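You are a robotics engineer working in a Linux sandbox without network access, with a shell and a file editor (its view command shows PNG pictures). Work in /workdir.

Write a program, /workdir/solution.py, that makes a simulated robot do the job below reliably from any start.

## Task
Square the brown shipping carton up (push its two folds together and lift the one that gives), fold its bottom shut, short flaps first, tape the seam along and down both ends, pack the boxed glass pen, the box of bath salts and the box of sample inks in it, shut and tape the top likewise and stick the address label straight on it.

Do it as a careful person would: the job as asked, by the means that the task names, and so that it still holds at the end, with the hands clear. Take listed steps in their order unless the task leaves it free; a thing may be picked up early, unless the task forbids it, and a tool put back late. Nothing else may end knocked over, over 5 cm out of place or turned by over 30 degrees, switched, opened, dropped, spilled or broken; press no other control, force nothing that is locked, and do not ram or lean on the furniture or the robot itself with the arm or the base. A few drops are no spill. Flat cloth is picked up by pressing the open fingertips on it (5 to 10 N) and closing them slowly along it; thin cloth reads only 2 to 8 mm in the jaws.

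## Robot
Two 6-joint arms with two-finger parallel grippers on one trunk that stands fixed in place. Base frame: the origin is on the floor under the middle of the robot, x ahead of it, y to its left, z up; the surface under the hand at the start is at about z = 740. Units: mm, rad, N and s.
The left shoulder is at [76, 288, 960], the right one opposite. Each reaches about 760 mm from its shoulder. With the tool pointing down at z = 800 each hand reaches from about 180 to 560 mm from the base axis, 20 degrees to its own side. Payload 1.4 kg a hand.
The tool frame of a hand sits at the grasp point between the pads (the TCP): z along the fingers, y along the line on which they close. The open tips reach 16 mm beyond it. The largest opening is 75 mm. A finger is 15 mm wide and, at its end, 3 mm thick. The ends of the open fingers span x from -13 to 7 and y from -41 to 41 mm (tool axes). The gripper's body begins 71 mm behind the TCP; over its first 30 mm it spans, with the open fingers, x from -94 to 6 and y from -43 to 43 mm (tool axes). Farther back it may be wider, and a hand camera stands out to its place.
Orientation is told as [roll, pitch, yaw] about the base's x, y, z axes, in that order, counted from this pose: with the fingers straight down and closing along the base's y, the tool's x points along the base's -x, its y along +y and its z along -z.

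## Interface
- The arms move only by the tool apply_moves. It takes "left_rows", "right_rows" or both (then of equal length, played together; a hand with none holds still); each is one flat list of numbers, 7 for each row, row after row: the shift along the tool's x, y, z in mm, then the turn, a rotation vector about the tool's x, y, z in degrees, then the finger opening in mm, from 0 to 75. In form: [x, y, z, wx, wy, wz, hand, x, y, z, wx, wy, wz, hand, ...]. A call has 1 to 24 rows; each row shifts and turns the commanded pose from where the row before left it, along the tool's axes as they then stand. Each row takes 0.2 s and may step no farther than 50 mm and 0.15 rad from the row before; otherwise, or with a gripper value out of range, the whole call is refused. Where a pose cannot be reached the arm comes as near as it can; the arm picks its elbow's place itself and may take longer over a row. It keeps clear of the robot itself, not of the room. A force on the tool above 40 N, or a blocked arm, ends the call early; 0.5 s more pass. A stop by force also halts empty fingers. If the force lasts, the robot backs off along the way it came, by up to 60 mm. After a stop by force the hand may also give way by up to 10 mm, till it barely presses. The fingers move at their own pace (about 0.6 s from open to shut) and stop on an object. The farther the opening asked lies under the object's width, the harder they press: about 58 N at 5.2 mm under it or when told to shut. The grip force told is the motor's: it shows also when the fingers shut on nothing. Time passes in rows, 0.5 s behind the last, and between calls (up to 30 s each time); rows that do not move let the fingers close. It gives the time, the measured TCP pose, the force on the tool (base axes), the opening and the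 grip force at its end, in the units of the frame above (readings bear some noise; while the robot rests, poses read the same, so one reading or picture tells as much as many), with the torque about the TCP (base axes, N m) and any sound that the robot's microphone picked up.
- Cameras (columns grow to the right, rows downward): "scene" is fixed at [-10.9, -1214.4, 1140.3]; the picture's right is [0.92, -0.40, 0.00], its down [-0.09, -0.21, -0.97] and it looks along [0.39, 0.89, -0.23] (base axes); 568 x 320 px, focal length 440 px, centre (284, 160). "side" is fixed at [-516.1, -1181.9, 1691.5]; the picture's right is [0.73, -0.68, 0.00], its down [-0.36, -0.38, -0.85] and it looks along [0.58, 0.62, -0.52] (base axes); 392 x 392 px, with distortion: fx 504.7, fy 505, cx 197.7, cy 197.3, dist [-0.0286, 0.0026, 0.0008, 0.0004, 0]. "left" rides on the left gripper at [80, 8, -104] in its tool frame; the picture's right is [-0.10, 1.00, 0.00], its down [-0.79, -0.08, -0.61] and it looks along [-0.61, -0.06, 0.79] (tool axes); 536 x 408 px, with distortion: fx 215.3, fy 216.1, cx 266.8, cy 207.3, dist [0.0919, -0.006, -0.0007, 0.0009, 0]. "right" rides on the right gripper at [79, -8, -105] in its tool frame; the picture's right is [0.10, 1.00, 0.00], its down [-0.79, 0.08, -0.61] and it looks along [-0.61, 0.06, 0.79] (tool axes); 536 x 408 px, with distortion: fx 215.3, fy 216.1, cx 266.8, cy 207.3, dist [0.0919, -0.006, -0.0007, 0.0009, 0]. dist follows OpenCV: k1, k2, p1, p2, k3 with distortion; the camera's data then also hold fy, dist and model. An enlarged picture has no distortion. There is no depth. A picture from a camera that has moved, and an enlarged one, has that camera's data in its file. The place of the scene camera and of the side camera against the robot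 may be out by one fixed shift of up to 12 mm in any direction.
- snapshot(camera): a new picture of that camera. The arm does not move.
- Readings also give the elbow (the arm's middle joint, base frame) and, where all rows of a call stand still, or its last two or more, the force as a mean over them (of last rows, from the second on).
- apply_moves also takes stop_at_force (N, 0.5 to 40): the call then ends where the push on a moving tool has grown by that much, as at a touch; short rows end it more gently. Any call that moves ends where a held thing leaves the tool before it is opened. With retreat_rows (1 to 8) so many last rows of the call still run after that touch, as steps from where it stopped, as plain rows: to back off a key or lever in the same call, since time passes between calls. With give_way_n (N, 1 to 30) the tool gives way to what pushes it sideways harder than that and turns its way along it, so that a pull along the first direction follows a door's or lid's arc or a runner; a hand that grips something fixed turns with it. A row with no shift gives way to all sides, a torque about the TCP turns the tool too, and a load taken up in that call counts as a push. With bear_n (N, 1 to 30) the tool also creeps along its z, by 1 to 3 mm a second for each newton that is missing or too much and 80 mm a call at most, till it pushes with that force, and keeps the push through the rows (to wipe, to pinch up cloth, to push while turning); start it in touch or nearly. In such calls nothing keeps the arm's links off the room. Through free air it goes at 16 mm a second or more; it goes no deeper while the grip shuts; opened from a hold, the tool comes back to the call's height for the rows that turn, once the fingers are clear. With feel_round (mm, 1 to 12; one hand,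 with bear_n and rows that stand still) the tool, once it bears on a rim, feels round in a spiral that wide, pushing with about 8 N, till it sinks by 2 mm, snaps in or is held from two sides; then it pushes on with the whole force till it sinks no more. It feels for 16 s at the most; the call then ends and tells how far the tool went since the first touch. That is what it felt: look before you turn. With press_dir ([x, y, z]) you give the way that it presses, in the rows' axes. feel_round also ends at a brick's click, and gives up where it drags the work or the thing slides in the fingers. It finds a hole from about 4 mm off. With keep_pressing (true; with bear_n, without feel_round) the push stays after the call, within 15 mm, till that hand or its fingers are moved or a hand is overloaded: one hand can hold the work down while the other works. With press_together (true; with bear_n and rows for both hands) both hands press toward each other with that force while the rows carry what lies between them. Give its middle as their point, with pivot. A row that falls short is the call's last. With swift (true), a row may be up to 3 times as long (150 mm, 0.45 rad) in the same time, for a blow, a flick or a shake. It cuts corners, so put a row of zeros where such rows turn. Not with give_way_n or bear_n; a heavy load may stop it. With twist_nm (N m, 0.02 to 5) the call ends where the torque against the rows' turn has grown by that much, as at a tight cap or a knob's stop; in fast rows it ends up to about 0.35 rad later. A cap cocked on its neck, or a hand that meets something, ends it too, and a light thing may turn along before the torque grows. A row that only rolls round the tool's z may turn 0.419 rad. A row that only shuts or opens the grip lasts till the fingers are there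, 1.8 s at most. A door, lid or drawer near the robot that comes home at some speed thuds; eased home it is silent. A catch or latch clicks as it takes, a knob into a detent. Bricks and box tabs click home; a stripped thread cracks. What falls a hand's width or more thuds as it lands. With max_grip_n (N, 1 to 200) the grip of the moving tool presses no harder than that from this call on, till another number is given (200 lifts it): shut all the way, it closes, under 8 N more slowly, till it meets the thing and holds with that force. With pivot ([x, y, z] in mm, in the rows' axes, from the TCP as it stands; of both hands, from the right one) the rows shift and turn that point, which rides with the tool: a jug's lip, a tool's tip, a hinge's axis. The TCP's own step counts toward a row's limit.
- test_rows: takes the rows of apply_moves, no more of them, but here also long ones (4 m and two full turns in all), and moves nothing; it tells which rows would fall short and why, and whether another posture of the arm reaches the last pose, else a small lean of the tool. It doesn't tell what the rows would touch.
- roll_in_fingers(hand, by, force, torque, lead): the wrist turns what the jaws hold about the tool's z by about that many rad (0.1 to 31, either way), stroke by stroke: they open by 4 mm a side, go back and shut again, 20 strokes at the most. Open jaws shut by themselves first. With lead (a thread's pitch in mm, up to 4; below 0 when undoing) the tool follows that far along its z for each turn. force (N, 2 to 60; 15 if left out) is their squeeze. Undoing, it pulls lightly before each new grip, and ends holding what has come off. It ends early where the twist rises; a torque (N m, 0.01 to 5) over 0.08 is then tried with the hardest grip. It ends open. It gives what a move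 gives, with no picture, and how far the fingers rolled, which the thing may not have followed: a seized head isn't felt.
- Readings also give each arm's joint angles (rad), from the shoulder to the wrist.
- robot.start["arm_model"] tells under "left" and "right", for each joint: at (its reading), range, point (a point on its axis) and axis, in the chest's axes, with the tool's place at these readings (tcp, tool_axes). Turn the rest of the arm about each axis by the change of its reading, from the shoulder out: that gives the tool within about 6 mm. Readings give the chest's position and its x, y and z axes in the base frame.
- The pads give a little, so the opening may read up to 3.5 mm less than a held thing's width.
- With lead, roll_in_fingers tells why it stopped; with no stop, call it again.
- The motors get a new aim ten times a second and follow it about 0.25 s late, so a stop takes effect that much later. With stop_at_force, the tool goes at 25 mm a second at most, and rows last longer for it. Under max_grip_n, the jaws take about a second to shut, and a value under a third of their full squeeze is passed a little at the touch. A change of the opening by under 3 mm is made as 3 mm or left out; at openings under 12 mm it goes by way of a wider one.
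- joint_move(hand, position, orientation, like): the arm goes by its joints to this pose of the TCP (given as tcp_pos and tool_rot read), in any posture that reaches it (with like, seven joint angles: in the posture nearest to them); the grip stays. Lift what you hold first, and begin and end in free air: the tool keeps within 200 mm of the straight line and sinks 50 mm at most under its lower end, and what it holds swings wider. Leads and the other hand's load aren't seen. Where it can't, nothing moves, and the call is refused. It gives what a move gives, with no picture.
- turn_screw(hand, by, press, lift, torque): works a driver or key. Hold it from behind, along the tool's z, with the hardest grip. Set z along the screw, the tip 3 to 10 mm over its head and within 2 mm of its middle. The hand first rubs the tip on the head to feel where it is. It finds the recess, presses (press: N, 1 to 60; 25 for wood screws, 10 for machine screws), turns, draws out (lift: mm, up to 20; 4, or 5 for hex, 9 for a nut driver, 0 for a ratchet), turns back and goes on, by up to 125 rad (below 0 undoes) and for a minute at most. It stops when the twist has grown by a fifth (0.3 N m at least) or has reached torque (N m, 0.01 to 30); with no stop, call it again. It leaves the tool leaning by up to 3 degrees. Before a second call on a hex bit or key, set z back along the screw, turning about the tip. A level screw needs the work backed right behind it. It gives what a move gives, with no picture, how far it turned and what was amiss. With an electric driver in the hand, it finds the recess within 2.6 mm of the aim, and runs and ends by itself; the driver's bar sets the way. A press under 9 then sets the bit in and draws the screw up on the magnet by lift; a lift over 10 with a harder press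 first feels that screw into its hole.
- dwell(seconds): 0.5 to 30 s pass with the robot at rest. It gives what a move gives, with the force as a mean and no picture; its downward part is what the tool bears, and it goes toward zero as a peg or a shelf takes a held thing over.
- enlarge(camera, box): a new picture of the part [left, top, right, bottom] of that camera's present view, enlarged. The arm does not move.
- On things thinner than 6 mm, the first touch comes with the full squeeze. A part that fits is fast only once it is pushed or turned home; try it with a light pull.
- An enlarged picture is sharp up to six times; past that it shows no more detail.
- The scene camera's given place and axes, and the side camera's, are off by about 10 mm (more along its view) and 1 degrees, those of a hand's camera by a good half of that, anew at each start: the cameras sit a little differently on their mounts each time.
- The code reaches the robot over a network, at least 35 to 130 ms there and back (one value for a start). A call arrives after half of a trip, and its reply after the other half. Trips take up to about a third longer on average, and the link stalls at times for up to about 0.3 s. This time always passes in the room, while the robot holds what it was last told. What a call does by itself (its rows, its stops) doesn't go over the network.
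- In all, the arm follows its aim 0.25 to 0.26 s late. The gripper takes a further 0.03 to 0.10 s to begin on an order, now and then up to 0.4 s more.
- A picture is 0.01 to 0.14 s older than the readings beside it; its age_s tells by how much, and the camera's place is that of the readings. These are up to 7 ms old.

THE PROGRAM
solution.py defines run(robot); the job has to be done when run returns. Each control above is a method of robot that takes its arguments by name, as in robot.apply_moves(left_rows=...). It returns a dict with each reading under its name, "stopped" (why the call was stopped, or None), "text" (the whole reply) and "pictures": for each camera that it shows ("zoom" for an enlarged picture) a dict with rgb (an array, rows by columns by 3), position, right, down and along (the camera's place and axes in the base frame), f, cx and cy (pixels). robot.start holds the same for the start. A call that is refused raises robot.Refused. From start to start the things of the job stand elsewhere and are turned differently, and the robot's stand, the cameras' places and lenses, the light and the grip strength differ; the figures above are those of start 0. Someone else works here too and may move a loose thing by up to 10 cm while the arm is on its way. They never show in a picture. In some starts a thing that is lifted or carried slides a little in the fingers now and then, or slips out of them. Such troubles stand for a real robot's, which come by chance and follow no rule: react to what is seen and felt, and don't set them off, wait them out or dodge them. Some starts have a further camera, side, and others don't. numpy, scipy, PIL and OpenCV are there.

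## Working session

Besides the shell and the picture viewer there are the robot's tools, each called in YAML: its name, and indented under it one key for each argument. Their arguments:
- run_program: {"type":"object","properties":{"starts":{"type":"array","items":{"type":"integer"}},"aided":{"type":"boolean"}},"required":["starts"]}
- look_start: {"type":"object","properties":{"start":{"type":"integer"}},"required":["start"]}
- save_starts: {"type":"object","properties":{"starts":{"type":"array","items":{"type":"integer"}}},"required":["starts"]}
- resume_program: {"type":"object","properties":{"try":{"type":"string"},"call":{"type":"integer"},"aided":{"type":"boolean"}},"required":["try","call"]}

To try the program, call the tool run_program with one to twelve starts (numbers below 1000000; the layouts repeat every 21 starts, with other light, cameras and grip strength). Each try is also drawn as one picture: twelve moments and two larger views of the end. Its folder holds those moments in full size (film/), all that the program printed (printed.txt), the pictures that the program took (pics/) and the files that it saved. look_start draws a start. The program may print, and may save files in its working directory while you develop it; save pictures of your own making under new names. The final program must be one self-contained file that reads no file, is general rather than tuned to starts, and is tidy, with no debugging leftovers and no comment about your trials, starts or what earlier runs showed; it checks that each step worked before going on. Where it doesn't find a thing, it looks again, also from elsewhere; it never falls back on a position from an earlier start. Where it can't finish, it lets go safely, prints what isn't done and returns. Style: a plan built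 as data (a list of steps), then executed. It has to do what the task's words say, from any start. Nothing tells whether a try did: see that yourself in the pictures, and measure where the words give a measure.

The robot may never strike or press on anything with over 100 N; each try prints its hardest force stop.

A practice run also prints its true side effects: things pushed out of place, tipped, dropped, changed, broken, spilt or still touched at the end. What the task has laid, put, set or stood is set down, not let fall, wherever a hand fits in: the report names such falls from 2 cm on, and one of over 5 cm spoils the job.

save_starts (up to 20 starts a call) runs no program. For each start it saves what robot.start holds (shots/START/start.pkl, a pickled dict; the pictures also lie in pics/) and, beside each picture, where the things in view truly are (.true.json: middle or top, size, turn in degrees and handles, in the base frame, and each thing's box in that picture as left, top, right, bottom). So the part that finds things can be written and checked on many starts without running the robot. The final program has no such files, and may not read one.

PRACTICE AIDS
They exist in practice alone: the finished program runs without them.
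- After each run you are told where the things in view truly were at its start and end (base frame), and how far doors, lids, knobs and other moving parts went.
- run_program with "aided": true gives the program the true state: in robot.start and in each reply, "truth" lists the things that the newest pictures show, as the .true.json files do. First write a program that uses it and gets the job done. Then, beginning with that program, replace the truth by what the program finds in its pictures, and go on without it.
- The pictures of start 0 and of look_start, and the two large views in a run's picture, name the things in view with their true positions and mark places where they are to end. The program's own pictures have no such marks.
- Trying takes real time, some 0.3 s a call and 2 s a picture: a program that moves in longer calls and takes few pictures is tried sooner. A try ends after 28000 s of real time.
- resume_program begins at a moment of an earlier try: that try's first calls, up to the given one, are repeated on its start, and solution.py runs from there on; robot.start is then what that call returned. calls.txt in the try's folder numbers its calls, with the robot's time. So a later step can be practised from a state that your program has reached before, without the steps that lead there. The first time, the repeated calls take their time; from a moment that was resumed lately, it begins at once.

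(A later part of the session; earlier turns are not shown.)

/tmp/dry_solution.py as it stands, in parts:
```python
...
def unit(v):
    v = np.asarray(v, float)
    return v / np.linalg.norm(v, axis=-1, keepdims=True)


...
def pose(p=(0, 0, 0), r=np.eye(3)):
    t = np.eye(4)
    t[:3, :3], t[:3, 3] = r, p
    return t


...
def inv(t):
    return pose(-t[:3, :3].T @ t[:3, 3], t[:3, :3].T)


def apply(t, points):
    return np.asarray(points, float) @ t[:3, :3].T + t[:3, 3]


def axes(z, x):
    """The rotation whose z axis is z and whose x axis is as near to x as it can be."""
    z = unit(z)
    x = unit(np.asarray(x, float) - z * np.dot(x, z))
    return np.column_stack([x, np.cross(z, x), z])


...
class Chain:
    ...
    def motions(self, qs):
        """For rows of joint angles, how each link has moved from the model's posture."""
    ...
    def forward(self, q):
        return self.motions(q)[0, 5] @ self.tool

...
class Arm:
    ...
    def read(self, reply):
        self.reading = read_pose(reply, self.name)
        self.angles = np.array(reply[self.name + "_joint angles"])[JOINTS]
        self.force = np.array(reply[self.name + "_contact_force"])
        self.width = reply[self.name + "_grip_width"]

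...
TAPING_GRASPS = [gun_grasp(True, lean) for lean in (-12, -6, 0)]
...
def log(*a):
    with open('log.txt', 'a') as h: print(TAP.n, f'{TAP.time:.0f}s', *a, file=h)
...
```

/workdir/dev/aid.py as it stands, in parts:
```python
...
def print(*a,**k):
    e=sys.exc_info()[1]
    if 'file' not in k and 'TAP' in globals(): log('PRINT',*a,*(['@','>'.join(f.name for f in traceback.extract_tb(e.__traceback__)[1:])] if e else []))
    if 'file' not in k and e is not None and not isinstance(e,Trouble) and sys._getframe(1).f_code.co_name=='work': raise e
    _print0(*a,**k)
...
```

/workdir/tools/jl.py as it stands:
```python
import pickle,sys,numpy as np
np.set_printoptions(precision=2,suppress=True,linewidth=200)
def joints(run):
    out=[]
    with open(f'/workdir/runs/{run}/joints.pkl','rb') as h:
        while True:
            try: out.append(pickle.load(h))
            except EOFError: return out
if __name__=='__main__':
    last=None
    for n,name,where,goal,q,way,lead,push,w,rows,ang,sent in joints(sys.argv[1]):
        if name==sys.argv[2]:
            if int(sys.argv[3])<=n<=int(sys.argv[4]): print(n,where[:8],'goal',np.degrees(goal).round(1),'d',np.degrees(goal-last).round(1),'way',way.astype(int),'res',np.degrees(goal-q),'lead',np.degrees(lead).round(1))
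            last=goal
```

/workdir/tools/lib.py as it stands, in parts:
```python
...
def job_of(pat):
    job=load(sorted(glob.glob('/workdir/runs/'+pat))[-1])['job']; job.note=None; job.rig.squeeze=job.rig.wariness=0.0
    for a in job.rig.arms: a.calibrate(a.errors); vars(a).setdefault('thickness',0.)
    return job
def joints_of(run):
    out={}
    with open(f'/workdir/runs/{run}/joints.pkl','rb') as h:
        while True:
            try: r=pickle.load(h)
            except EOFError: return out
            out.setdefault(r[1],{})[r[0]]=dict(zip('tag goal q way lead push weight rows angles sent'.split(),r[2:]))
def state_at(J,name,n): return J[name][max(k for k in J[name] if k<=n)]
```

View /tmp/m.png

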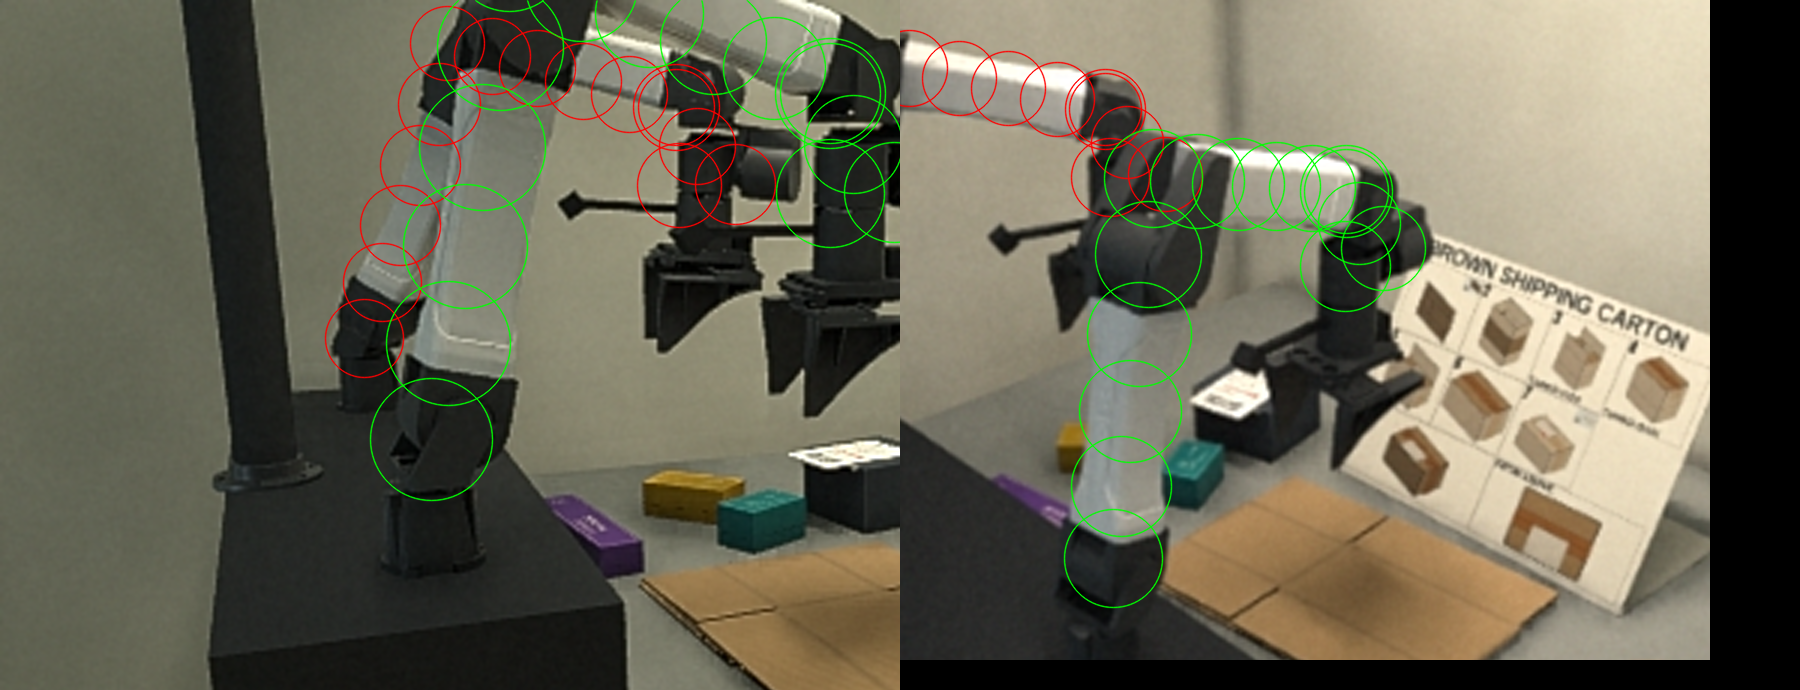

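```bash
cd /workdir && cat > /tmp/b.py <<'EOF'
exec(open('/workdir/tools/lib.py').read())
for run,ns in (('085_start17',range(402,420)),('085_start18',range(357,380)),('085_start21',range(376,388)),('085_start17',range(503,507)),('085_start36',range(407,411))):
    job=job_of(run+'/ck_*_s12.pkl'); J=joints_of(run); L,R=job.rig.arms
    lines=open(f'/workdir/runs/{run}/log.txt').read().split('\n')
    T=R.chain.forward(state_at(J,'right',ns[0]+2)['goal'])
    g=min(TAPING_GRASPS,key=lambda g:abs((T@inv(g))[2,2])); print(run,[k for k in range(3) if TAPING_GRASPS[k] is g])
    p=L.chain.points; ax=unit(p[3]-L.link_balls[5,:3]); F=pose(p[2],axes(L.chain.spins[2],ax))
    for n in ns:
        lean=[m.split("'")[1][-9:] for m in lines if 'leant' in m and int(m.split()[0])==n]
        ql=state_at(J,'left',n)['q']; G=R.chain.forward(state_at(J,'right',n)['q'])@inv(g)
        K=inv(L.chain.motions(ql)[0][2]@F)
        print(n,lean,state_at(J,'left',n)['tag'][-14:] if n in J['left'] else '', 'handle end',apply(K@G,[-153,-17,0]).round(),'mid',apply(K@G,[-100,-17,0]).round(),'roll',apply(K@G,[39,8,0]).round())
print(apply(inv(F),L.link_balls[5:11,:3]).round())
EOF
python3 /tmp/b.py
```

```text
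085_start17 [0]
402 []  handle end [ 271.   33. -208.] mid [ 303.   66. -235.] roll [ 396.  134. -316.]
403 [] ers><lambda>>_ handle end [ 270.   33. -209.] mid [ 301.   66. -236.] roll [ 395.  134. -317.]
404 ['up to 5 N'] vel><lambda>>_ handle end [ 50. -40. -87.] mid [ 88.  -4. -97.] roll [ 203.   72. -127.]
405 ['up to 5 N'] tle><lambda>>_ handle end [ 49. -41. -87.] mid [ 88.  -7. -97.] roll [ 205.   65. -127.]
406 ['up to 5 N'] tle><lambda>>_ handle end [ 50. -40. -87.] mid [ 88.  -5. -97.] roll [ 203.   71. -127.]
407 [] tle><lambda>>_ handle end [ 49. -41. -87.] mid [ 87.  -5. -96.] roll [ 203.   70. -127.]
408 ['up to 5 N'] ght><lambda>>_ handle end [ 52. -40. -84.] mid [ 95. -10. -93.] roll [ 220.   48. -122.]
409 ['up to 6 N']  handle end [ 50. -38. -82.] mid [ 93.  -9. -93.] roll [ 218.   48. -125.]
410 ['up to 7 N']  handle end [ 50. -38. -82.] mid [ 92.  -8. -94.] roll [ 217.   48. -128.]
411 ['up to 9 N']  handle end [ 49. -38. -81.] mid [ 91.  -9. -93.] roll [ 215.   48. -130.]
412 ['up to 9 N']  handle end [ 49. -38. -80.] mid [ 92.  -9. -93.] roll [ 215.   48. -133.]
413 ['p to 11 N']  handle end [ 48. -38. -79.] mid [ 90.  -9. -93.] roll [ 213.   48. -135.]
414 ['p to 11 N']  handle end [ 48. -37. -78.] mid [ 90.  -8. -92.] roll [ 211.   49. -136.]
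415 ['p to 12 N']  handle end [ 48. -38. -77.] mid [ 89.  -9. -92.] roll [ 210.   48. -139.]
416 ['p to 13 N']  handle end [ 48. -38. -76.] mid [ 89.  -8. -92.] roll [ 208.   48. -141.]
417 ['p to 14 N']  handle end [ 47. -38. -75.] mid [ 88.  -8. -92.] roll [ 206.   49. -143.]
418 ['p to 14 N']  handle end [ 47. -38. -75.] mid [ 87.  -8. -92.] roll [ 205.   48. -144.]
419 ['p to 15 N']  handle end [ 46. -37. -74.] mid [ 86.  -8. -92.] roll [ 203.   49. -147.]
085_start18 [0]
357 []  handle end [ 270.   24. -204.] mid [ 302.   57. -230.] roll [ 398.  124. -309.]
358 [] ers><lambda>>_ handle end [ 268.   24. -206.] mid [ 300.   57. -232.] roll [ 395.  124. -312.]
359 ['up to 4 N'] vel><lambda>>_ handle end [ 60. -33. -79.] mid [ 99.   2. -87.] roll [ 216.   77. -114.]
360 [] tle><lambda>>_ handle end [ 61. -33. -78.] mid [ 99.   3. -87.] roll [ 215.   78. -114.]
361 ['up to 5 N'] tle><lambda>>_ handle end [ 59. -35. -78.] mid [ 98.   0. -87.] roll [ 216.   74. -114.]
362 ['up to 6 N'] tle><lambda>>_ handle end [ 59. -35. -78.] mid [ 97.   1. -86.] roll [ 214.   77. -113.]
363 [] ght><lambda>>_ handle end [ 62. -37. -76.] mid [105.  -7. -84.] roll [ 232.   49. -110.]
364 ['up to 6 N']  handle end [ 58. -36. -75.] mid [101.  -7. -84.] roll [ 228.   49. -111.]
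365 ['up to 6 N']  handle end [ 57. -36. -75.] mid [100.  -6. -84.] roll [ 227.   50. -112.]
366 ['up to 5 N']  handle end [ 57. -36. -75.] mid [100.  -6. -84.] roll [ 227.   50. -112.]
367 ['up to 5 N']  handle end [ 57. -36. -75.] mid [100.  -6. -84.] roll [ 227.   50. -112.]
368 ['up to 7 N']  handle end [ 57. -35. -74.] mid [100.  -6. -84.] roll [ 226.   50. -114.]
369 ['up to 5 N']  handle end [ 57. -35. -74.] mid [100.  -6. -84.] roll [ 226.   50. -114.]
370 ['up to 7 N']  handle end [ 57. -36. -74.] mid [100.  -6. -84.] roll [ 226.   50. -115.]
371 ['up to 8 N']  handle end [ 57. -36. -73.] mid [100.  -6. -84.] roll [ 225.   50. -116.]
372 ['up to 9 N']  handle end [ 56. -36. -72.] mid [ 99.  -6. -84.] roll [ 224.   50. -118.]
373 ['p to 10 N']  handle end [ 55. -36. -72.] mid [ 98.  -7. -83.] roll [ 223.   49. -118.]
374 ['up to 8 N']  handle end [ 56. -36. -72.] mid [ 98.  -7. -83.] roll [ 223.   50. -119.]
375 ['up to 8 N']  handle end [ 56. -36. -72.] mid [ 98.  -7. -83.] roll [ 223.   50. -119.]
376 ['up to 9 N'] raw><lambda>>_ handle end [ 58. -34. -73.] mid [100.  -4. -84.] roll [ 225.   52. -119.]
377 ['up to 5 N'] raw><lambda>>_ handle end [ 71. -18. -84.] mid [110.  15. -97.] roll [ 229.   81. -138.]
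378 []  handle end [ 82. -13. -88.] mid [120.  22. -98.] roll [ 237.   94. -129.]
379 []  handle end [  71.  -47. -120.] mid [ 110.  -12. -129.] roll [ 227.   60. -160.]
085_start21 [0]
376 []  handle end [ 424.  -33. -366.] mid [ 445.   12. -386.] roll [ 512.  116. -453.]
377 []  handle end [ 257.   69. -161.] mid [ 288.   95. -194.] roll [ 378.  142. -293.]
378 [] ers><lambda>>_ handle end [ 258.   69. -162.] mid [ 289.   95. -195.] roll [ 378.  142. -294.]
379 [] vel><lambda>>_ handle end [ 32.   6. -75.] mid [ 79.  20. -95.] roll [ 207.   33. -154.]
380 [] tle><lambda>>_ handle end [ 32.   7. -76.] mid [ 79.  23. -96.] roll [ 206.   39. -155.]
381 [] tle><lambda>>_ handle end [ 33.   7. -76.] mid [ 80.  22. -96.] roll [ 208.   37. -155.]
382 [] ght><lambda>>_ handle end [ 26.   1. -77.] mid [ 74.  11. -97.] roll [ 202.   13. -157.]
383 []  handle end [ 17.   5. -72.] mid [ 65.  15. -92.] roll [ 194.   17. -151.]
384 []  handle end [ 14.   6. -71.] mid [ 62.  16. -91.] roll [ 191.   18. -149.]
385 ['up to 8 N']  handle end [  8.   6. -69.] mid [ 57.  17. -88.] roll [ 185.   21. -146.]
386 ['p to 10 N']  handle end [  8.  15. -66.] mid [ 55.  28. -85.] roll [ 184.   39. -142.]
387 []  handle end [ 15.  35. -63.] mid [ 62.  45. -84.] roll [ 190.   48. -145.]
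085_start17 [0]
503 [] tle><lambda>>_ handle end [ 49. -29. -87.] mid [ 87.   7. -96.] roll [ 204.   80. -125.]
504 [] tle><lambda>>_ handle end [ 49. -28. -86.] mid [ 88.   7. -96.] roll [ 205.   81. -125.]
505 [] ght><lambda>>_ handle end [ 49. -31. -86.] mid [ 91.  -1. -96.] roll [ 217.   57. -125.]
506 []  handle end [ 41. -23. -85.] mid [ 82.   9. -94.] roll [ 206.   71. -122.]
085_start36 [0]
407 [] tle><lambda>>_ handle end [ 69. -33. -94.] mid [ 107.    3. -100.] roll [ 226.   78. -119.]
408 [] tle><lambda>>_ handle end [ 68. -33. -94.] mid [ 107.    2. -100.] roll [ 226.   76. -119.]
409 [] ght><lambda>>_ handle end [ 69. -37. -95.] mid [ 114.   -8. -101.] roll [ 243.   46. -120.]
410 []  handle end [ 59. -35. -94.] mid [102.  -4. -99.] roll [ 228.   57. -115.]
[[-14. -58.  -0.]
 [ 38. -58.  -0.]
 [ 90. -58.   0.]
 [142. -58.   0.]
 [194. -58.   0.]
 [245. -58.   0.]]
```

```bash
cd /workdir && sed -n 1,220p src/sight.py
```

```text
# ----------------------------------------------------------------------------------------------------------------------
# Finding things in pictures
# ----------------------------------------------------------------------------------------------------------------------

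TABLE_SIZE = np.array([700.0, 1300])
AREAS = [("left", (250, 550), (-50, 420)), ("left", (450, 780), (-120, 380)), ("right", (250, 600), (-780, -420)),
         ("right", (450, 800), (-780, -250)), ("right", (250, 700), (-450, 0))]


def steps_across(picture, image, frames, length):
    """For each frame, by how much an image of the table grows across a line along the frame's y, summed along that line."""
    points = frames[:, None] @ np.array([[side, y, 0, 1] for side in (-7, 7) for y in np.linspace(0, length, 60)])[..., None]
    points = points[..., :3, 0].reshape(len(frames), 2, -1, 3)
    steps = np.diff(sample(cv2.blur(image, (3, 3)), picture.pixels(points)), axis=1)[:, 0]
    return (np.clip(steps, -0.1, 0.1) * picture.shows(points).all(axis=1)).sum(axis=1)


def find_table(pictures, nearest):
    """The frame at the near right corner of the table, on which something lies at this distance ahead."""
    fronts = np.array([flat(x, -250, yaw) @ pose(-650 * Y) for x in np.arange(120, nearest + 25, 4) for yaw in np.arange(-4, 4.1, 0.8)])
    front = fronts[sum(steps_across(picture, picture.like("grey") / 4, fronts, 1200) for picture in pictures).argmax()]
    corners = np.array([front @ pose(Y * y) for y in np.arange(-160, 161, 5)])
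    sides = sum(np.abs(steps_across(picture, channel, corners @ flat(0, y, -90, 0), 600)) for picture in pictures
                for channel in np.moveaxis(np.log(picture.colour), -1, 0) for y in (0, TABLE_SIZE[1]))
    return corners[sides.argmax()]


def board_face(frame):
    return [Box(frame @ pose(r=rot(Y, 28)), [0, -210, 0], [3, 210, 300])]


def find_board(pictures, table):
    """The frame in the middle of the foot of the board with the instructions, or None."""
    frames = [nudged(table, [450, TABLE_SIZE[1] / 2, yaw]) for yaw in (-6, 0, 6)]
    frame = sweep(pictures[::2], "white", board_face, frames, 180, 15)
    fit = fit_outline(pictures, "white", lambda x: board_face(nudged(frame, x)), [15, 15, 5], searches=(12, 6, 3))
    return nudged(frame, fit.x) if fit.share > 0.5 and fit.count > 100 else None


def room_boxes(table, board):
    """The board with its stand, and the wall beyond the table's left edge."""
    return [Box(board @ pose(r=rot(Y, 28)), [-6, -218, -20], [40, 218, 310]), Box(board, [90, -218, 0], [300, 218, 200]),
            Box(table, [-600, TABLE_SIZE[1] + 70, -700], [900, 1700, 1300])]


def best_views(pictures, points, count=2):
    """The pictures that show most of these points from nearest."""
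    def worth(picture):
        return picture.shows(points).mean() ** 2 / np.linalg.norm(points.mean(axis=0) - picture.frame[:3, 3])
    return [picture for picture in sorted(pictures, key=worth, reverse=True)[:count] if worth(picture) > 0]


def refined(thing, pictures, frame, others=()):
    """Where a thing lies that is expected within 15 mm of a frame, or None. It may seem a little raised, as the arms sag."""
    pictures = best_views(pictures, np.vstack([box.corners() for box in thing.marks(frame)[-2:]]))
    if not pictures:
        return None
    frame = sweep(pictures, thing.colour, thing.marks, [nudged(frame, [0, 0, yaw]) for yaw in (0, -5, 5, -10, 10)], 12, 4)
    fit = fit_outline(pictures, thing.colour, lambda x: thing.marks(frame @ twist(x)), [15, 15, 5, 1, 1, 10],
                      [*others, *thing.shades(frame)], (12, 9, 5, 3))
    sure = fit.share > 0.72 and fit.count > 20 and fit.spread[:2].max() < 6 and fit.spread[5] < 2.5
    return frame @ twist(fit.x * [1, 1, 1, 0, 0, 1]) if sure else None


def found_near(thing, pictures, frame, reach, others=()):
    """Where a thing lies that may be turned in any way, within so many mm of a frame, or None."""
    views = best_views(pictures, frame[:3, 3] + SIGNS * [reach, reach, 0], 3)
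    frame = sweep(views, thing.colour, thing.marks, [nudged(frame, [0, 0, yaw]) for yaw in thing.yaws], reach, 10)
    return refined(thing, pictures, frame, others)


def fit_grasp(picture, thing, grasp):
    """The grasp, near to this one, in which a hand's picture shows the thing that it holds; or None."""
    for _ in range(2):
        frame = picture.tool @ inv(grasp)
        fit = fit_outline([picture], thing.colour, lambda x: thing.marks(frame @ grasp @ twist(x) @ inv(grasp)),
                          [4, 1, 4, 0.5, 2.5, 0.5], thing.shades(frame), (7, 4, 3))
        grasp = grasp @ inv(twist(fit.x))
    return grasp if fit.share > 0.8 and fit.count > 12 else None


def patches(picture, colour, height, others):
    """The patches of a colour that may be things with their tops at this height, as their numbers of pixels and their middles."""
    mask = (picture.like(colour) > (0.85 if colour == "white" else 0.6)) & ~picture.hidden
    _, _, stats, middles = cv2.connectedComponentsWithStats(mask.astype(np.uint8))
    counts, middles, eye = stats[:, cv2.CC_STAT_AREA], picture.on_plane(np.nan_to_num(middles), height), picture.frame[:3, 3]
    areas = counts * (((middles - eye) @ picture.frame[:3, 2]) / picture.focal[0]) ** 2
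    good = (counts > 50) & (areas > 700) & (areas < 22000) & np.all([box.entry(eye, middles - eye) > 1.3 for box in others], axis=0)
    return list(zip(counts[good], middles[good]))


def varied(carton, x):
    """The carton shifted on the table, turned, sheared and with its flaps bent, by the numbers in x."""
    result = carton.copy(corner=carton.corner + x[3]).at(carton.site + x[:3])
    result.flaps = {flap: angle + by for (flap, angle), by in zip(carton.flaps.items(), x[4:])}
    return result


def fit_carton(pictures, carton, others):
    """Lays the carton's outline on pictures. Gives the carton and the fit."""
    loose = 4.0 if carton.corner > 8 else 0.1
    spread = [15, 15, 6, 2 * loose, *(loose if angle < 70 else 0.1 for angle in carton.flaps.values())]
    fit = fit_outline(pictures, "card", lambda x: varied(carton, x).boxes(), spread, others)
    return varied(carton, fit.x), fit


def flap_angle(pictures, carton, flap, expected):
    """The angle at which the free edges of a flap lie best on edges in the pictures, and whether they show well there."""
    angles, half = np.arange(-20, 111, 1.5), (WIDTH if flap[0] in SHORT_WALLS else LENGTH) / 2 - 3
    rim = [[x, 0, FLAP] for x in np.linspace(6 - half, half - 6, 14)] + [[x, 0, z] for x in (-half, half) for z in np.linspace(30, FLAP - 4, 7)]
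    points, onward = np.array([[apply(carton.flap(*flap, angle), rim + step) for angle in angles] for step in (0 * Z, np.repeat([X, Z], 14, axis=0))])
    others, scores = [box for name, box in carton.panels().items() if name != flap], 0
    for picture in pictures:
        eye, pixels = picture.frame[:3, 3], picture.pixels(points)
        shown = picture.shows(points) & ~np.any([box.entry(eye, points - eye) < 0.98 for box in others], axis=0)
        across = unit(picture.pixels(onward) - pixels)[..., None, ::-1] * [-1, 1]
        profiles = sample(cv2.GaussianBlur(picture.brightness, (0, 0), 0.7), pixels[..., None, :] + np.c_[-3:4] * across)
        scores += np.where(shown, np.minimum(np.abs(np.diff(profiles)).max(axis=-1) / 0.3, 1), 0.33).mean(axis=1) / len(pictures)
    best = (gaussian_filter1d(scores, 1) + 0.05 * np.exp(-((angles - expected) / 10) ** 2)).argmax()
    return angles[best], scores[best] > 0.42


class Sight:
    """Finds the things on the table, and the carton, with the hands' cameras."""

    def __init__(self, rig):
        self.rig, self.table = rig, None

    def on_table(self, points, margin=0.0):
        local = apply(inv(self.table), points)[..., :2]
        return ((local > margin) & (local < TABLE_SIZE - margin)).all(axis=-1)

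    def place(self, thing, frame):
        thing.frame = frame
        self.rig.obstacles[thing.name] = thing.boxes(frame)

    def scan(self, hand, xs, ys):
        """A picture of a part of the table."""
        points = np.array([[x, y, TABLE + 20] for x in np.linspace(*xs, 4) for y in np.linspace(*ys, 4)])
        return self.rig.watch(getattr(self.rig, hand), points, (280, 480), (45, 90))

    def spot(self, thing, pictures):
        """Searches pictures for a thing anywhere on the table. Gives its frame, or None."""
        found = [patch for picture in pictures for patch in patches(picture, thing.colour, TABLE + thing.size[2], self.rig.obstacles["room"])]
        tried = []
        for _, near in sorted(found, key=lambda patch: -patch[0]):
            if len(tried) < 5 and self.on_table(near, -30) and all(np.linalg.norm(near - place) > 50 for place in tried):
                tried.append(near)
                frame = found_near(thing, pictures, thing.lying(*near[:2], 0), max(0.35 * thing.size[0], 50), self.rig.besides(thing.name, "unseen"))
                if frame is not None:
                    return frame
        return None

    def search(self, thing, pictures=()):
        """Finds a thing in these pictures or else in new ones, first of the place where it was."""
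        areas = AREAS * 2
        if thing.frame is not None:
            x, y = thing.frame[:2, 3]
            areas = [("left" if y > -100 else "right", (x - 130, x + 130), (y - 130, y + 130))] * 2 + AREAS
        frame = self.spot(thing, pictures)
        if frame is None:
            frame = first((self.spot(thing, [self.scan(*area)]) for area in areas), f"the {thing.name} is not found")
        self.place(thing, frame)

    def relook(self, arm, thing):
        """Looks at a thing from where the hand is. Tells whether it lies where it was thought to."""
        before, pictures = thing.frame, [self.rig.look(arm)]
        frame = refined(thing, pictures, thing.lying(*before[:2, 3], heading(before[:, 0])), self.rig.besides(thing.name, "unseen"))
        if frame is None:
            self.search(thing, pictures)
        else:
            self.place(thing, frame)
        distance, angle = gap(before, thing.frame)
        return frame is not None and distance < 7 and angle < 5

    def inspect(self, arm, thing):
        """Looks at a thing from above."""
        self.rig.watch(arm, thing.marks(thing.frame)[0].corners(), (150, 230), (55, 85))
        self.relook(arm, thing)

    def grasp_of(self, arm, thing):
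        """How the hand's camera sees it hold a thing, or None."""
        picture, grasp = self.rig.look(arm), thing.grasp if thing.seen_grasp is None else thing.seen_grasp
        found = fit_grasp(picture, thing, grasp)
        if found is None and thing.seen_grasp is not None:
            frames = [picture.tool @ pose(r=rot(Y, angle)) @ inv(grasp) for angle in (0, -6, 6, -12, 12, -20, 20)]
            frame = sweep([picture], thing.colour, thing.marks, frames, 21, 3, picture.tool[:3, [0, 2]].T)
            found = fit_grasp(picture, thing, inv(frame) @ picture.tool)
        return found

    def carton_in(self, pictures, guesses):
        """The carton as these pictures show it, or None. It is taken to be much like one of the guesses."""
        others, best = self.rig.besides("carton"), (0.7, None)
        for reach, step, yaws in ((20, 5, range(-6, 7, 3)), (140, 14, range(-42, 43, 7))):
            for guess in guesses:
                frames = [guess.at(guess.site + [0, 0, yaw]).frame for yaw in yaws]
                frame = sweep(pictures, "card", lambda frame: guess.copy(frame).boxes(), frames, reach, step)
                carton, fit = fit_carton(pictures, guess.copy(frame), others)
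                if fit.count > 60 and fit.share > best[0]:
                    best = fit.share, carton
                if best[0] > 0.88:
                    break
            if best[1]:
                return best[1]
        return None

    def measure(self, guesses, flaps=()):
        """Finds the carton, and the angles of these flaps, in a picture of each hand's camera."""
        found = None
        for farther in (0, 50, 110):
            pictures = [self.rig.watch(arm, guesses[0].corners(), (290 + farther, 400 + farther), (40, 75)) for arm in self.rig.arms]
            carton = self.carton_in(pictures, guesses)
            if carton:
                found, sure = carton, {}
                for flap in flaps:
                    carton.flaps[flap], sure[flap] = flap_angle(pictures, carton, flap, guesses[0].flaps[flap])
                if all(sure.values()):
                    break
        return first([found], "the carton is not found")
```

```bash
cd /workdir && grep -n "def expect" -A22 src/handling.py; awk '/STEP 12/,/STEP 13/' runs/085_start18/log.txt | tr -s ' ' | cut -c1-220 | grep -v borne | tail -22; awk '/STEP 16/,/STEP 17/' runs/085_start19/log.txt | tr -s ' ' | cut -c1-220 | tail -22
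```

```text
136:    def expect(self, carton, *alternatives, bent=()):
137-        """Notes what the carton should be like after the next action, what else it may be like, and which flaps are bent."""
138-        self.guesses, self.bent = [carton, self.carton, *alternatives], bent
139-
140-    def has_room(self, stages, margin=3.0):
141-        """Whether the carton keeps clear of all other things in these stages."""
142-        outlines = [np.vstack([box.skeleton() for box in stage.boxes()]) for stage in stages]
143-        points = np.vstack(outlines + [outline * [1, 1, 0] + Z * (TABLE + height)
144-                                       for outline, stage in zip(outlines, stages) if stage.corner < 100 for height in (15, 74)])
145-        return all(box.distance(points).min() > margin - self.rig.squeeze for box in self.rig.besides("carton"))
146-
147-    def go_to(self, ways, grips=None):
148-        """Takes the hands through free air to where their ways begin."""
149-        self.rig.fingers(grips or dict.fromkeys(ways, 0))
150-        self.rig.gather({arm: way.qs[0] for arm, way in ways.items()})
151-        self.rig.settle(*ways, within=1.2)
152-        self.note("arrived")
153-
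154-    def plan_touches(self, tracks, stages, leans, away=((20, 0), (20, 0)), **limits):
155-        """Ways for the closed fingertips along rows of points and normals, leaning by so much at most.
156-
157-        They begin and end away from the surface: off it and above it by the first of these pairs, and by the others in turn."""
158-        rows = [0, *range(len(stages)), *[-1] * (len(away) - 1)]
515 823s PRINT tape the bottom: the right arm finds no free way @ tape>lay_gun_ready>move>take>hover>travel
518 827s >> ['right hand out of reach, approached as far as the arm can: row 1 (row 1: joint 4 at its end (1 is at the shoulder); short by 32.0 mm and 0.035 rad)']
519 829s >> ['right hand out of reach, approached as far as the arm can: row 1 (row 1: joint 4 at its end (1 is at the shoulder); short by 30.0 mm and 0.035 rad)']
520 830s >> ["right hand out of reach, approached as far as the arm can: row 1 (row 1: the arm can't take that pose from this posture; short by 29.0 mm and 0.105 rad)"]
521 831s >> ["right hand out of reach, approached as far as the arm can: row 1 (row 1: the arm can't take that pose from this posture; short by 32.0 mm and 0.035 rad)"]
522 832s >> ['right hand out of reach, approached as far as the arm can: row 1 (row 1: joint 4 at its end (1 is at the shoulder); short by 28.0 mm and 0.105 rad)']
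523 832s >> ["right hand out of reach, approached as far as the arm can: row 1 (row 1: the arm can't take that pose from this posture; short by 28.0 mm and 0.035 rad)"]
524 833s >> ["right hand out of reach, approached as far as the arm can: row 1 (row 1: the arm can't take that pose from this posture; short by 27.0 mm and 0.105 rad)"]
525 834s >> ["right hand out of reach, approached as far as the arm can: row 1 (row 1: the arm can't take that pose from this posture; short by 29.0 mm and 0.035 rad)"]
525 834s PRINT tape the bottom: the right arm finds no free way @ tape>lay_gun_ready>move>take>hover>travel
528 837s >> ["right hand out of reach, approached as far as the arm can: row 1 (row 1: the arm can't take that pose from this posture; short by 30.0 mm and 0.035 rad)"]
529 840s >> ["right hand out of reach, approached as far as the arm can: row 1 (row 1: the arm can't take that pose from this posture; short by 27.0 mm and 0.035 rad)"]
530 840s >> ["right hand out of reach, approached as far as the arm can: row 1 (row 1: the arm can't take that pose from this posture; short by 25.0 mm and 0.105 rad)"]
531 841s >> ["right hand out of reach, approached as far as the arm can: row 1 (row 1: the arm can't take that pose from this posture; short by 24.0 mm and 0.035 rad)"]
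532 842s >> ["right hand out of reach, approached as far as the arm can: row 1 (row 1: the arm can't take that pose from this posture; short by 23.0 mm and 0.105 rad)"]
533 843s >> ["right hand out of reach, approached as far as the arm can: row 1 (row 1: the arm can't take that pose from this posture; short by 24.0 mm and 0.035 rad)"]
534 844s >> ["right hand out of reach, approached as far as the arm can: row 1 (row 1: the arm can't take that pose from this posture; short by 22.0 mm and 0.122 rad)"]
535 844s >> ["right hand out of reach, approached as far as the arm can: row 1 (row 1: the arm can't take that pose from this posture; short by 21.0 mm and 0.035 rad)"]
535 844s PRINT tape the bottom: the right arm finds no free way @ tape>lay_gun_ready>move>take>hover>travel
538 848s >> ["right hand out of reach, approached as far as the arm can: row 1 (row 1: the arm can't take that pose from this posture; short by 21.0 mm and 0.035 rad)"]
538 848s end False cpu17
538 848s PRINT stopped after step 12 @ run>work
783 1360s >> ['right hand out of reach, approached as far as the arm can: row 22 (row 22: the arm would meet the other arm; short by 7.0 mm and 0.017 rad)']
786 1364s >> ['right hand out of reach, approached as far as the arm can: row 2 (row 2: the arm would meet the other arm; short by 7.0 mm and 0.0 rad)']
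789 1367s >> ['right hand out of reach, approached as far as the arm can: row 2 (row 2: the arm would meet the other arm; short by 9.0 mm and 0.0 rad)']
791 1369s PRINT pack the inks: the right arm finds no free way @ pack>take>hover>travel
799 1378s >> ['right hand out of reach, approached as far as the arm can: row 2 (row 2: the arm would meet the other arm; short by 19.0 mm and 0.0 rad)']
802 1381s >> ['right hand out of reach, approached as far as the arm can: row 2 (row 2: the arm would meet the other arm; short by 20.0 mm and 0.0 rad)']
805 1384s >> ['right hand out of reach, approached as far as the arm can: row 2 (row 2: the arm would meet the other arm; short by 19.0 mm and 0.0 rad)']
807 1386s PRINT pack the inks: the right arm finds no free way @ pack>take>hover>travel
816 1397s >> ['right hand out of reach, approached as far as the arm can: row 4 (row 4: the arm would meet the other arm; short by 21.0 mm and 0.0 rad)']
819 1400s >> ['right hand out of reach, approached as far as the arm can: row 2 (row 2: the arm would meet the other arm; short by 18.0 mm and 0.0 rad)']
822 1403s >> ['right hand out of reach, approached as far as the arm can: row 2 (row 2: the arm would meet the other arm; short by 15.0 mm and 0.0 rad)']
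824 1405s PRINT pack the inks: the right arm finds no free way @ pack>take>hover>travel
833 1416s >> ['right hand out of reach, approached as far as the arm can: row 4 (row 4: the arm would meet the other arm; short by 17.0 mm and 0.0 rad)']
836 1419s >> ['right hand out of reach, approached as far as the arm can: row 2 (row 2: the arm would meet the other arm; short by 16.0 mm and 0.0 rad)']
839 1422s >> ['right hand out of reach, approached as far as the arm can: row 2 (row 2: the arm would meet the other arm; short by 14.0 mm and 0.0 rad)']
841 1424s PRINT pack the inks: the right arm finds no free way @ pack>take>hover>travel
850 1435s >> ['right hand out of reach, approached as far as the arm can: row 4 (row 4: the arm would meet the other arm; short by 16.0 mm and 0.0 rad)']
853 1438s >> ['right hand out of reach, approached as far as the arm can: row 2 (row 2: the arm would meet the other arm; short by 14.0 mm and 0.0 rad)']
856 1441s >> ['right hand out of reach, approached as far as the arm can: row 2 (row 2: the arm would meet the other arm; short by 12.0 mm and 0.0 rad)']
858 1443s PRINT pack the inks: the right arm finds no free way @ pack>take>hover>travel
863 1449s end False cpu5
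863 1449s PRINT stopped after step 16 @ run>work
```

```bash
cd /workdir && awk '/STEP 12/,/STEP 13/' runs/085_start18/log.txt | tr -s ' ' | cut -c1-220 | grep -v borne | awk '$1>440 && $1<516' | head -30; python3 tools/jl.py 085_start18 right 492 522; python3 tools/jl.py 085_start19 right 780 790;  python3 tools/jl.py 085_start19 left 778 790
```

```text
480 781s . folded 9.0 l[ 0.8 -1.6 -1.1] r[24.8 -0. -1.7] | [456.8, -168.4, 40.7] up-1.00 c91.1 [90,90,90,90] [2,0,2,0]
497 800s seen [452.3, -169.8, 40.3] up-1.00 c91.6 [102,90,50,90] [3,3,5,1] cpu2
497 800s true [451.7, -169.5, 40.6] up-1.00 c91.1 [90,90,90,90] [2,0,1,0] BAD
504 810s search tape gun [ 433. -633.] 48 err [-1.6 -0.2 3.6] 0.0 tilt 0 
504 810s relook 0 tape gun [ 433. -633.] 48 err [-1.6 -0.2 3.6] 0.0 tilt 0 
504 810s PRINT tape the bottom: the tape gun no longer lies as the grasp needs it @ tape>take>hover>first
510 819s >> ['right hand out of reach, approached as far as the arm can: row 1 (row 1: joint 4 at its end (1 is at the shoulder); short by 8.0 mm and 0.07 rad)']
511 820s >> ['right hand out of reach, approached as far as the arm can: row 1 (row 1: joint 4 at its end (1 is at the shoulder); short by 35.0 mm and 0.017 rad)']
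512 821s >> ['right hand out of reach, approached as far as the arm can: row 1 (row 1: joint 4 at its end (1 is at the shoulder); short by 31.0 mm and 0.105 rad)']
513 822s >> ['right hand out of reach, approached as far as the arm can: row 1 (row 1: joint 4 at its end (1 is at the shoulder); short by 30.0 mm and 0.035 rad)']
514 822s >> ['right hand out of reach, approached as far as the arm can: row 1 (row 1: joint 4 at its end (1 is at the shoulder); short by 30.0 mm and 0.105 rad)']
515 823s >> ['right hand out of reach, approached as far as the arm can: row 1 (row 1: joint 4 at its end (1 is at the shoulder); short by 31.0 mm and 0.035 rad)']
515 823s PRINT tape the bottom: the right arm finds no free way @ tape>lay_gun_ready>move>take>hover>travel
492 travel>< goal [-26.   -0.5  98.5  79.4  43.5  99.4] d [  0.4 -27.4   4.2  -0.3   4.5   0.1] way [ 1 -1  1 -1  1  1] res [ 2.16 -7.65  8.55 -3.   -0.07  3.02] lead [0. 0. 0. 0. 0. 0.]
496 travel>< goal [-44.  -18.8 119.   80.5  39.3 109. ] d [-18.  -18.2  20.5   1.1  -4.2   9.6] way [-1 -1  1  1 -1  1] res [ 1.4  -8.12  5.77  0.1  -0.02  2.36] lead [0. 0. 0. 0. 0. 0.]
500 fingers> goal [-44.  -18.8 119.   80.5  39.3 109. ] d [0. 0. 0. 0. 0. 0.] way [-1 -1  1  1 -1  1] res [ 1.41 -8.12  5.77 -0.02 -0.02  2.25] lead [0. 0. 0. 0. 0. 0.]
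501 travel>< goal [-55.2  51.8  69.4  57.4  78.5  98.8] d [-11.2  70.5 -49.5 -23.1  39.2 -10.2] way [-1  1 -1 -1  1 -1] res [ -0.47 -11.31  21.63  -9.8    0.14  -0.47] lead [0. 0. 0. 0. 0. 0.]
502 settle>< goal [-55.2  51.8  69.4  57.4  78.5  98.8] d [0. 0. 0. 0. 0. 0.] way [-1 -1  1 -1  1 -1] res [-0.15 -3.16  5.31  0.84 -0.06  0.01] lead [-0.4 -5.7 10.8 -7.8  0.1 -0.4]
503 settle>< goal [-55.2  51.8  69.4  57.4  78.5  98.8] d [0. 0. 0. 0. 0. 0.] way [-1 -1  1  1  1 -1] res [ 0.09  0.38 -0.65  0.75 -0.14  0.15] lead [-0.5 -8.2 15.1 -7.4  0.1 -0.4]
507 withdraw goal [-55.4  51.4  70.1  56.7  78.7  98.6] d [-0.2 -0.4  0.6 -0.7  0.1 -0.1] way [-1 -1  1  1  1 -1] res [-0.15 -7.87 17.95 -8.18  0.02 -0.04] lead [0. 0. 0. 0. 0. 0.]
508 withdraw goal [-57.8  55.7  54.2  68.8  78.6  96.2] d [ -2.4   4.3 -15.9  12.1  -0.1  -2.4] way [-1  1 -1  1  1 -1] res [ -0.68 -18.73  35.72 -16.79  -0.07  -0.9 ] lead [0. 0. 0. 0. 0. 0.]
509 fingers> goal [-57.8  55.7  54.2  68.8  78.6  96.2] d [0. 0. 0. 0. 0. 0.] way [-1  1 -1  1  1 -1] res [ -0.68 -18.72  35.82 -16.79  -0.07  -0.9 ] lead [0. 0. 0. 0. 0. 0.]
510 travel>< goal [-47.   69.3  31.3  78.9 100.3  84.5] d [ 10.7  13.7 -22.9  10.1  21.7 -11.7] way [ 1  1 -1  1  1 -1] res [  9.37  -5.91  15.19  -7.63  19.5  -11.16] lead [0. 0. 0. 0. 0. 0.]
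511 withdraw goal [-56.3  75.3  16.1  86.5  80.8  95.6] d [ -9.3   6.  -15.2   7.7 -19.5  11.1] way [0 0 0 0 0 0] res [-0.   -0.84  1.67 -0.72  0.   -0.  ] lead [0. 0. 0. 0. 0. 0.]
512 travel>< goal [-47.   69.3  31.3  78.9 100.3  84.5] d [  9.3  -6.   15.2  -7.7  19.5 -11.1] way [ 1 -1  1 -1  1 -1] res [  9.2   -6.47  16.21  -7.89  19.38 -11.16] lead [0. 0. 0. 0. 0. 0.]
513 withdraw goal [-56.1  75.8  15.1  86.7  80.9  95.6] d [ -9.1   6.4 -16.2   7.8 -19.4  11.1] way [0 0 0 0 0 0] res [-0.    0.1  -0.21  0.22  0.   -0.  ] lead [0. 0. 0. 0. 0. 0.]
514 travel>< goal [-47.   69.3  31.3  78.9 100.3  84.5] d [  9.1  -6.4  16.2  -7.8  19.4 -11.1] way [ 1 -1  1 -1  1 -1] res [  9.09  -5.84  14.96  -6.92  19.27 -11.16] lead [0. 0. 0. 0. 0. 0.]
515 withdraw goal [-56.   75.1  16.4  85.8  81.   95.6] d [ -9.    5.8 -14.9   6.9 -19.2  11.1] way [0 0 0 0 0 0] res [ 0.    0.1  -0.37  0.15 -0.   -0.  ] lead [0. 0. 0. 0. 0. 0.]
518 withdraw goal [-56.   74.8  17.2  85.2  81.   95.6] d [ 0.  -0.4  0.8 -0.5 -0.   0. ] way [0 0 0 0 0 0] res [-0.   -0.26  0.47 -0.26 -0.   -0.  ] lead [0. 0. 0. 0. 0. 0.]
519 fingers> goal [-56.   75.1  16.8  85.5  81.   95.6] d [ 0.   0.3 -0.5  0.3  0.   0. ] way [0 0 0 0 0 0] res [-0.11 -0.83  1.72 -0.83  0.    0.  ] lead [0. 0. 0. 0. 0. 0.]
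520 travel>< goal [-47.   69.3  31.3  78.9 100.3  84.5] d [  9.   -5.7  14.6  -6.6  19.2 -11.1] way [ 1 -1  1 -1  1 -1] res [  8.97  -6.21  15.64  -6.89  19.22 -11.16] lead [0. 0. 0. 0. 0. 0.]
521 withdraw goal [-55.9  75.5  15.7  85.7  81.1  95.6] d [ -8.9   6.2 -15.6   6.9 -19.2  11.1] way [0 0 0 0 0 0] res [-0.06 -0.06 -0.    0.   -0.    0.  ] lead [0. 0. 0. 0. 0. 0.]
522 travel>< goal [-47.   69.3  31.3  78.9 100.3  84.5] d [  8.9  -6.2  15.6  -6.9  19.2 -11.1] way [ 1 -1  1 -1  1 -1] res [  8.92  -6.37  15.95  -7.1   19.22 -11.16] lead [0. 0. 0. 0. 0. 0.]
782 fingers> goal [-22.9 -11.5 108.9  68.8  90.    0. ] d [0. 0. 0. 0. 0. 0.] way [-1 -1  1 -1 -1 -1] res [ 0.   -0.05 -0.26  0.1  -0.23 -0.14] lead [0. 0. 0. 0. 0. 0.]
783 travel>< goal [ 65.   51.   63.7  65.   89.7 -55.2] d [ 87.9  62.5 -45.1  -3.7  -0.3 -55.2] way [ 1  1 -1 -1  1 -1] res [ 0.64  0.57 -0.54  0.41  0.16 -0.53] lead [0. 0. 0. 0. 0. 0.]
784 withdraw goal [ 64.5  50.5  64.2  64.6  89.5 -54.8] d [-0.5 -0.5  0.5 -0.5 -0.1  0.5] way [0 0 0 0 0 0] res [-0.    0.11 -0.11  0.11 -0.   -0.  ] lead [0. 0. 0. 0. 0. 0.]
785 withdraw goal [ 62.9  42.2  70.7  66.4  89.5 -56.3] d [-1.5 -8.3  6.5  1.8 -0.  -1.5] way [-1 -1  1  1  0 -1] res [ 0.06 -0.   -0.11  0.04 -0.02 -0.18] lead [0. 0. 0. 0. 0. 0.]
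786 travel>< goal [ 65.   51.   63.7  65.   89.7 -55.2] d [ 2.1  8.8 -6.9 -1.4  0.1  1.1] way [ 1  1 -1 -1  1  1] res [ 0.52  1.25 -1.13 -0.41 -0.06  0.  ] lead [0. 0. 0. 0. 0. 0.]
787 withdraw goal [ 64.6  49.8  64.8  65.4  89.8 -55.2] d [-0.4 -1.2  1.1  0.4  0.1  0.1] way [0 0 0 0 0 0] res [ 0.12  0.12 -0.17 -0.    0.11  0.  ] lead [0. 0. 0. 0. 0. 0.]
788 withdraw goal [ 63.1  41.7  71.   67.4  89.8 -56.7] d [-1.5 -8.1  6.1  2.   0.  -1.5] way [-1 -1  1  1  0 -1] res [ 0.18  0.47 -0.36  0.1   0.11 -0.01] lead [0. 0. 0. 0. 0. 0.]
789 travel>< goal [ 65.   51.   63.7  65.   89.7 -55.2] d [ 1.9  9.4 -7.2 -2.4 -0.1  1.5] way [ 1  1 -1 -1  0  1] res [ 0.34  1.65 -1.68 -0.48  0.03 -0.12] lead [0. 0. 0. 0. 0. 0.]
790 withdraw goal [ 64.8  49.4  65.4  65.5  89.6 -55. ] d [-0.2 -1.6  1.6  0.4 -0.   0.2] way [0 0 0 0 0 0] res [ 0.17  0.11 -0.28  0.06  0.    0.  ] lead [0. 0. 0. 0. 0. 0.]
778 straight goal [ 43.1  15.5 122.   33.1  86.8 -16.5] d [-0.  -9.1 -4.7 13.7 -0.  -0. ] way [ 1 -1 -1  1  1  1] res [-0.24 -0.18 -0.02  0.18 -0.41 -0.35] lead [0. 0. 0. 0. 0. 0.]
780 travel>< goal [  6.9 -17.2 111.7  65.9  90.    0. ] d [-36.2 -32.7 -10.3  32.8   3.1  16.5] way [-1 -1 -1  1  1  1] res [ 0.22 -0.09 -0.25  0.04  0.03  0.16] lead [0. 0. 0. 0. 0. 0.]
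```

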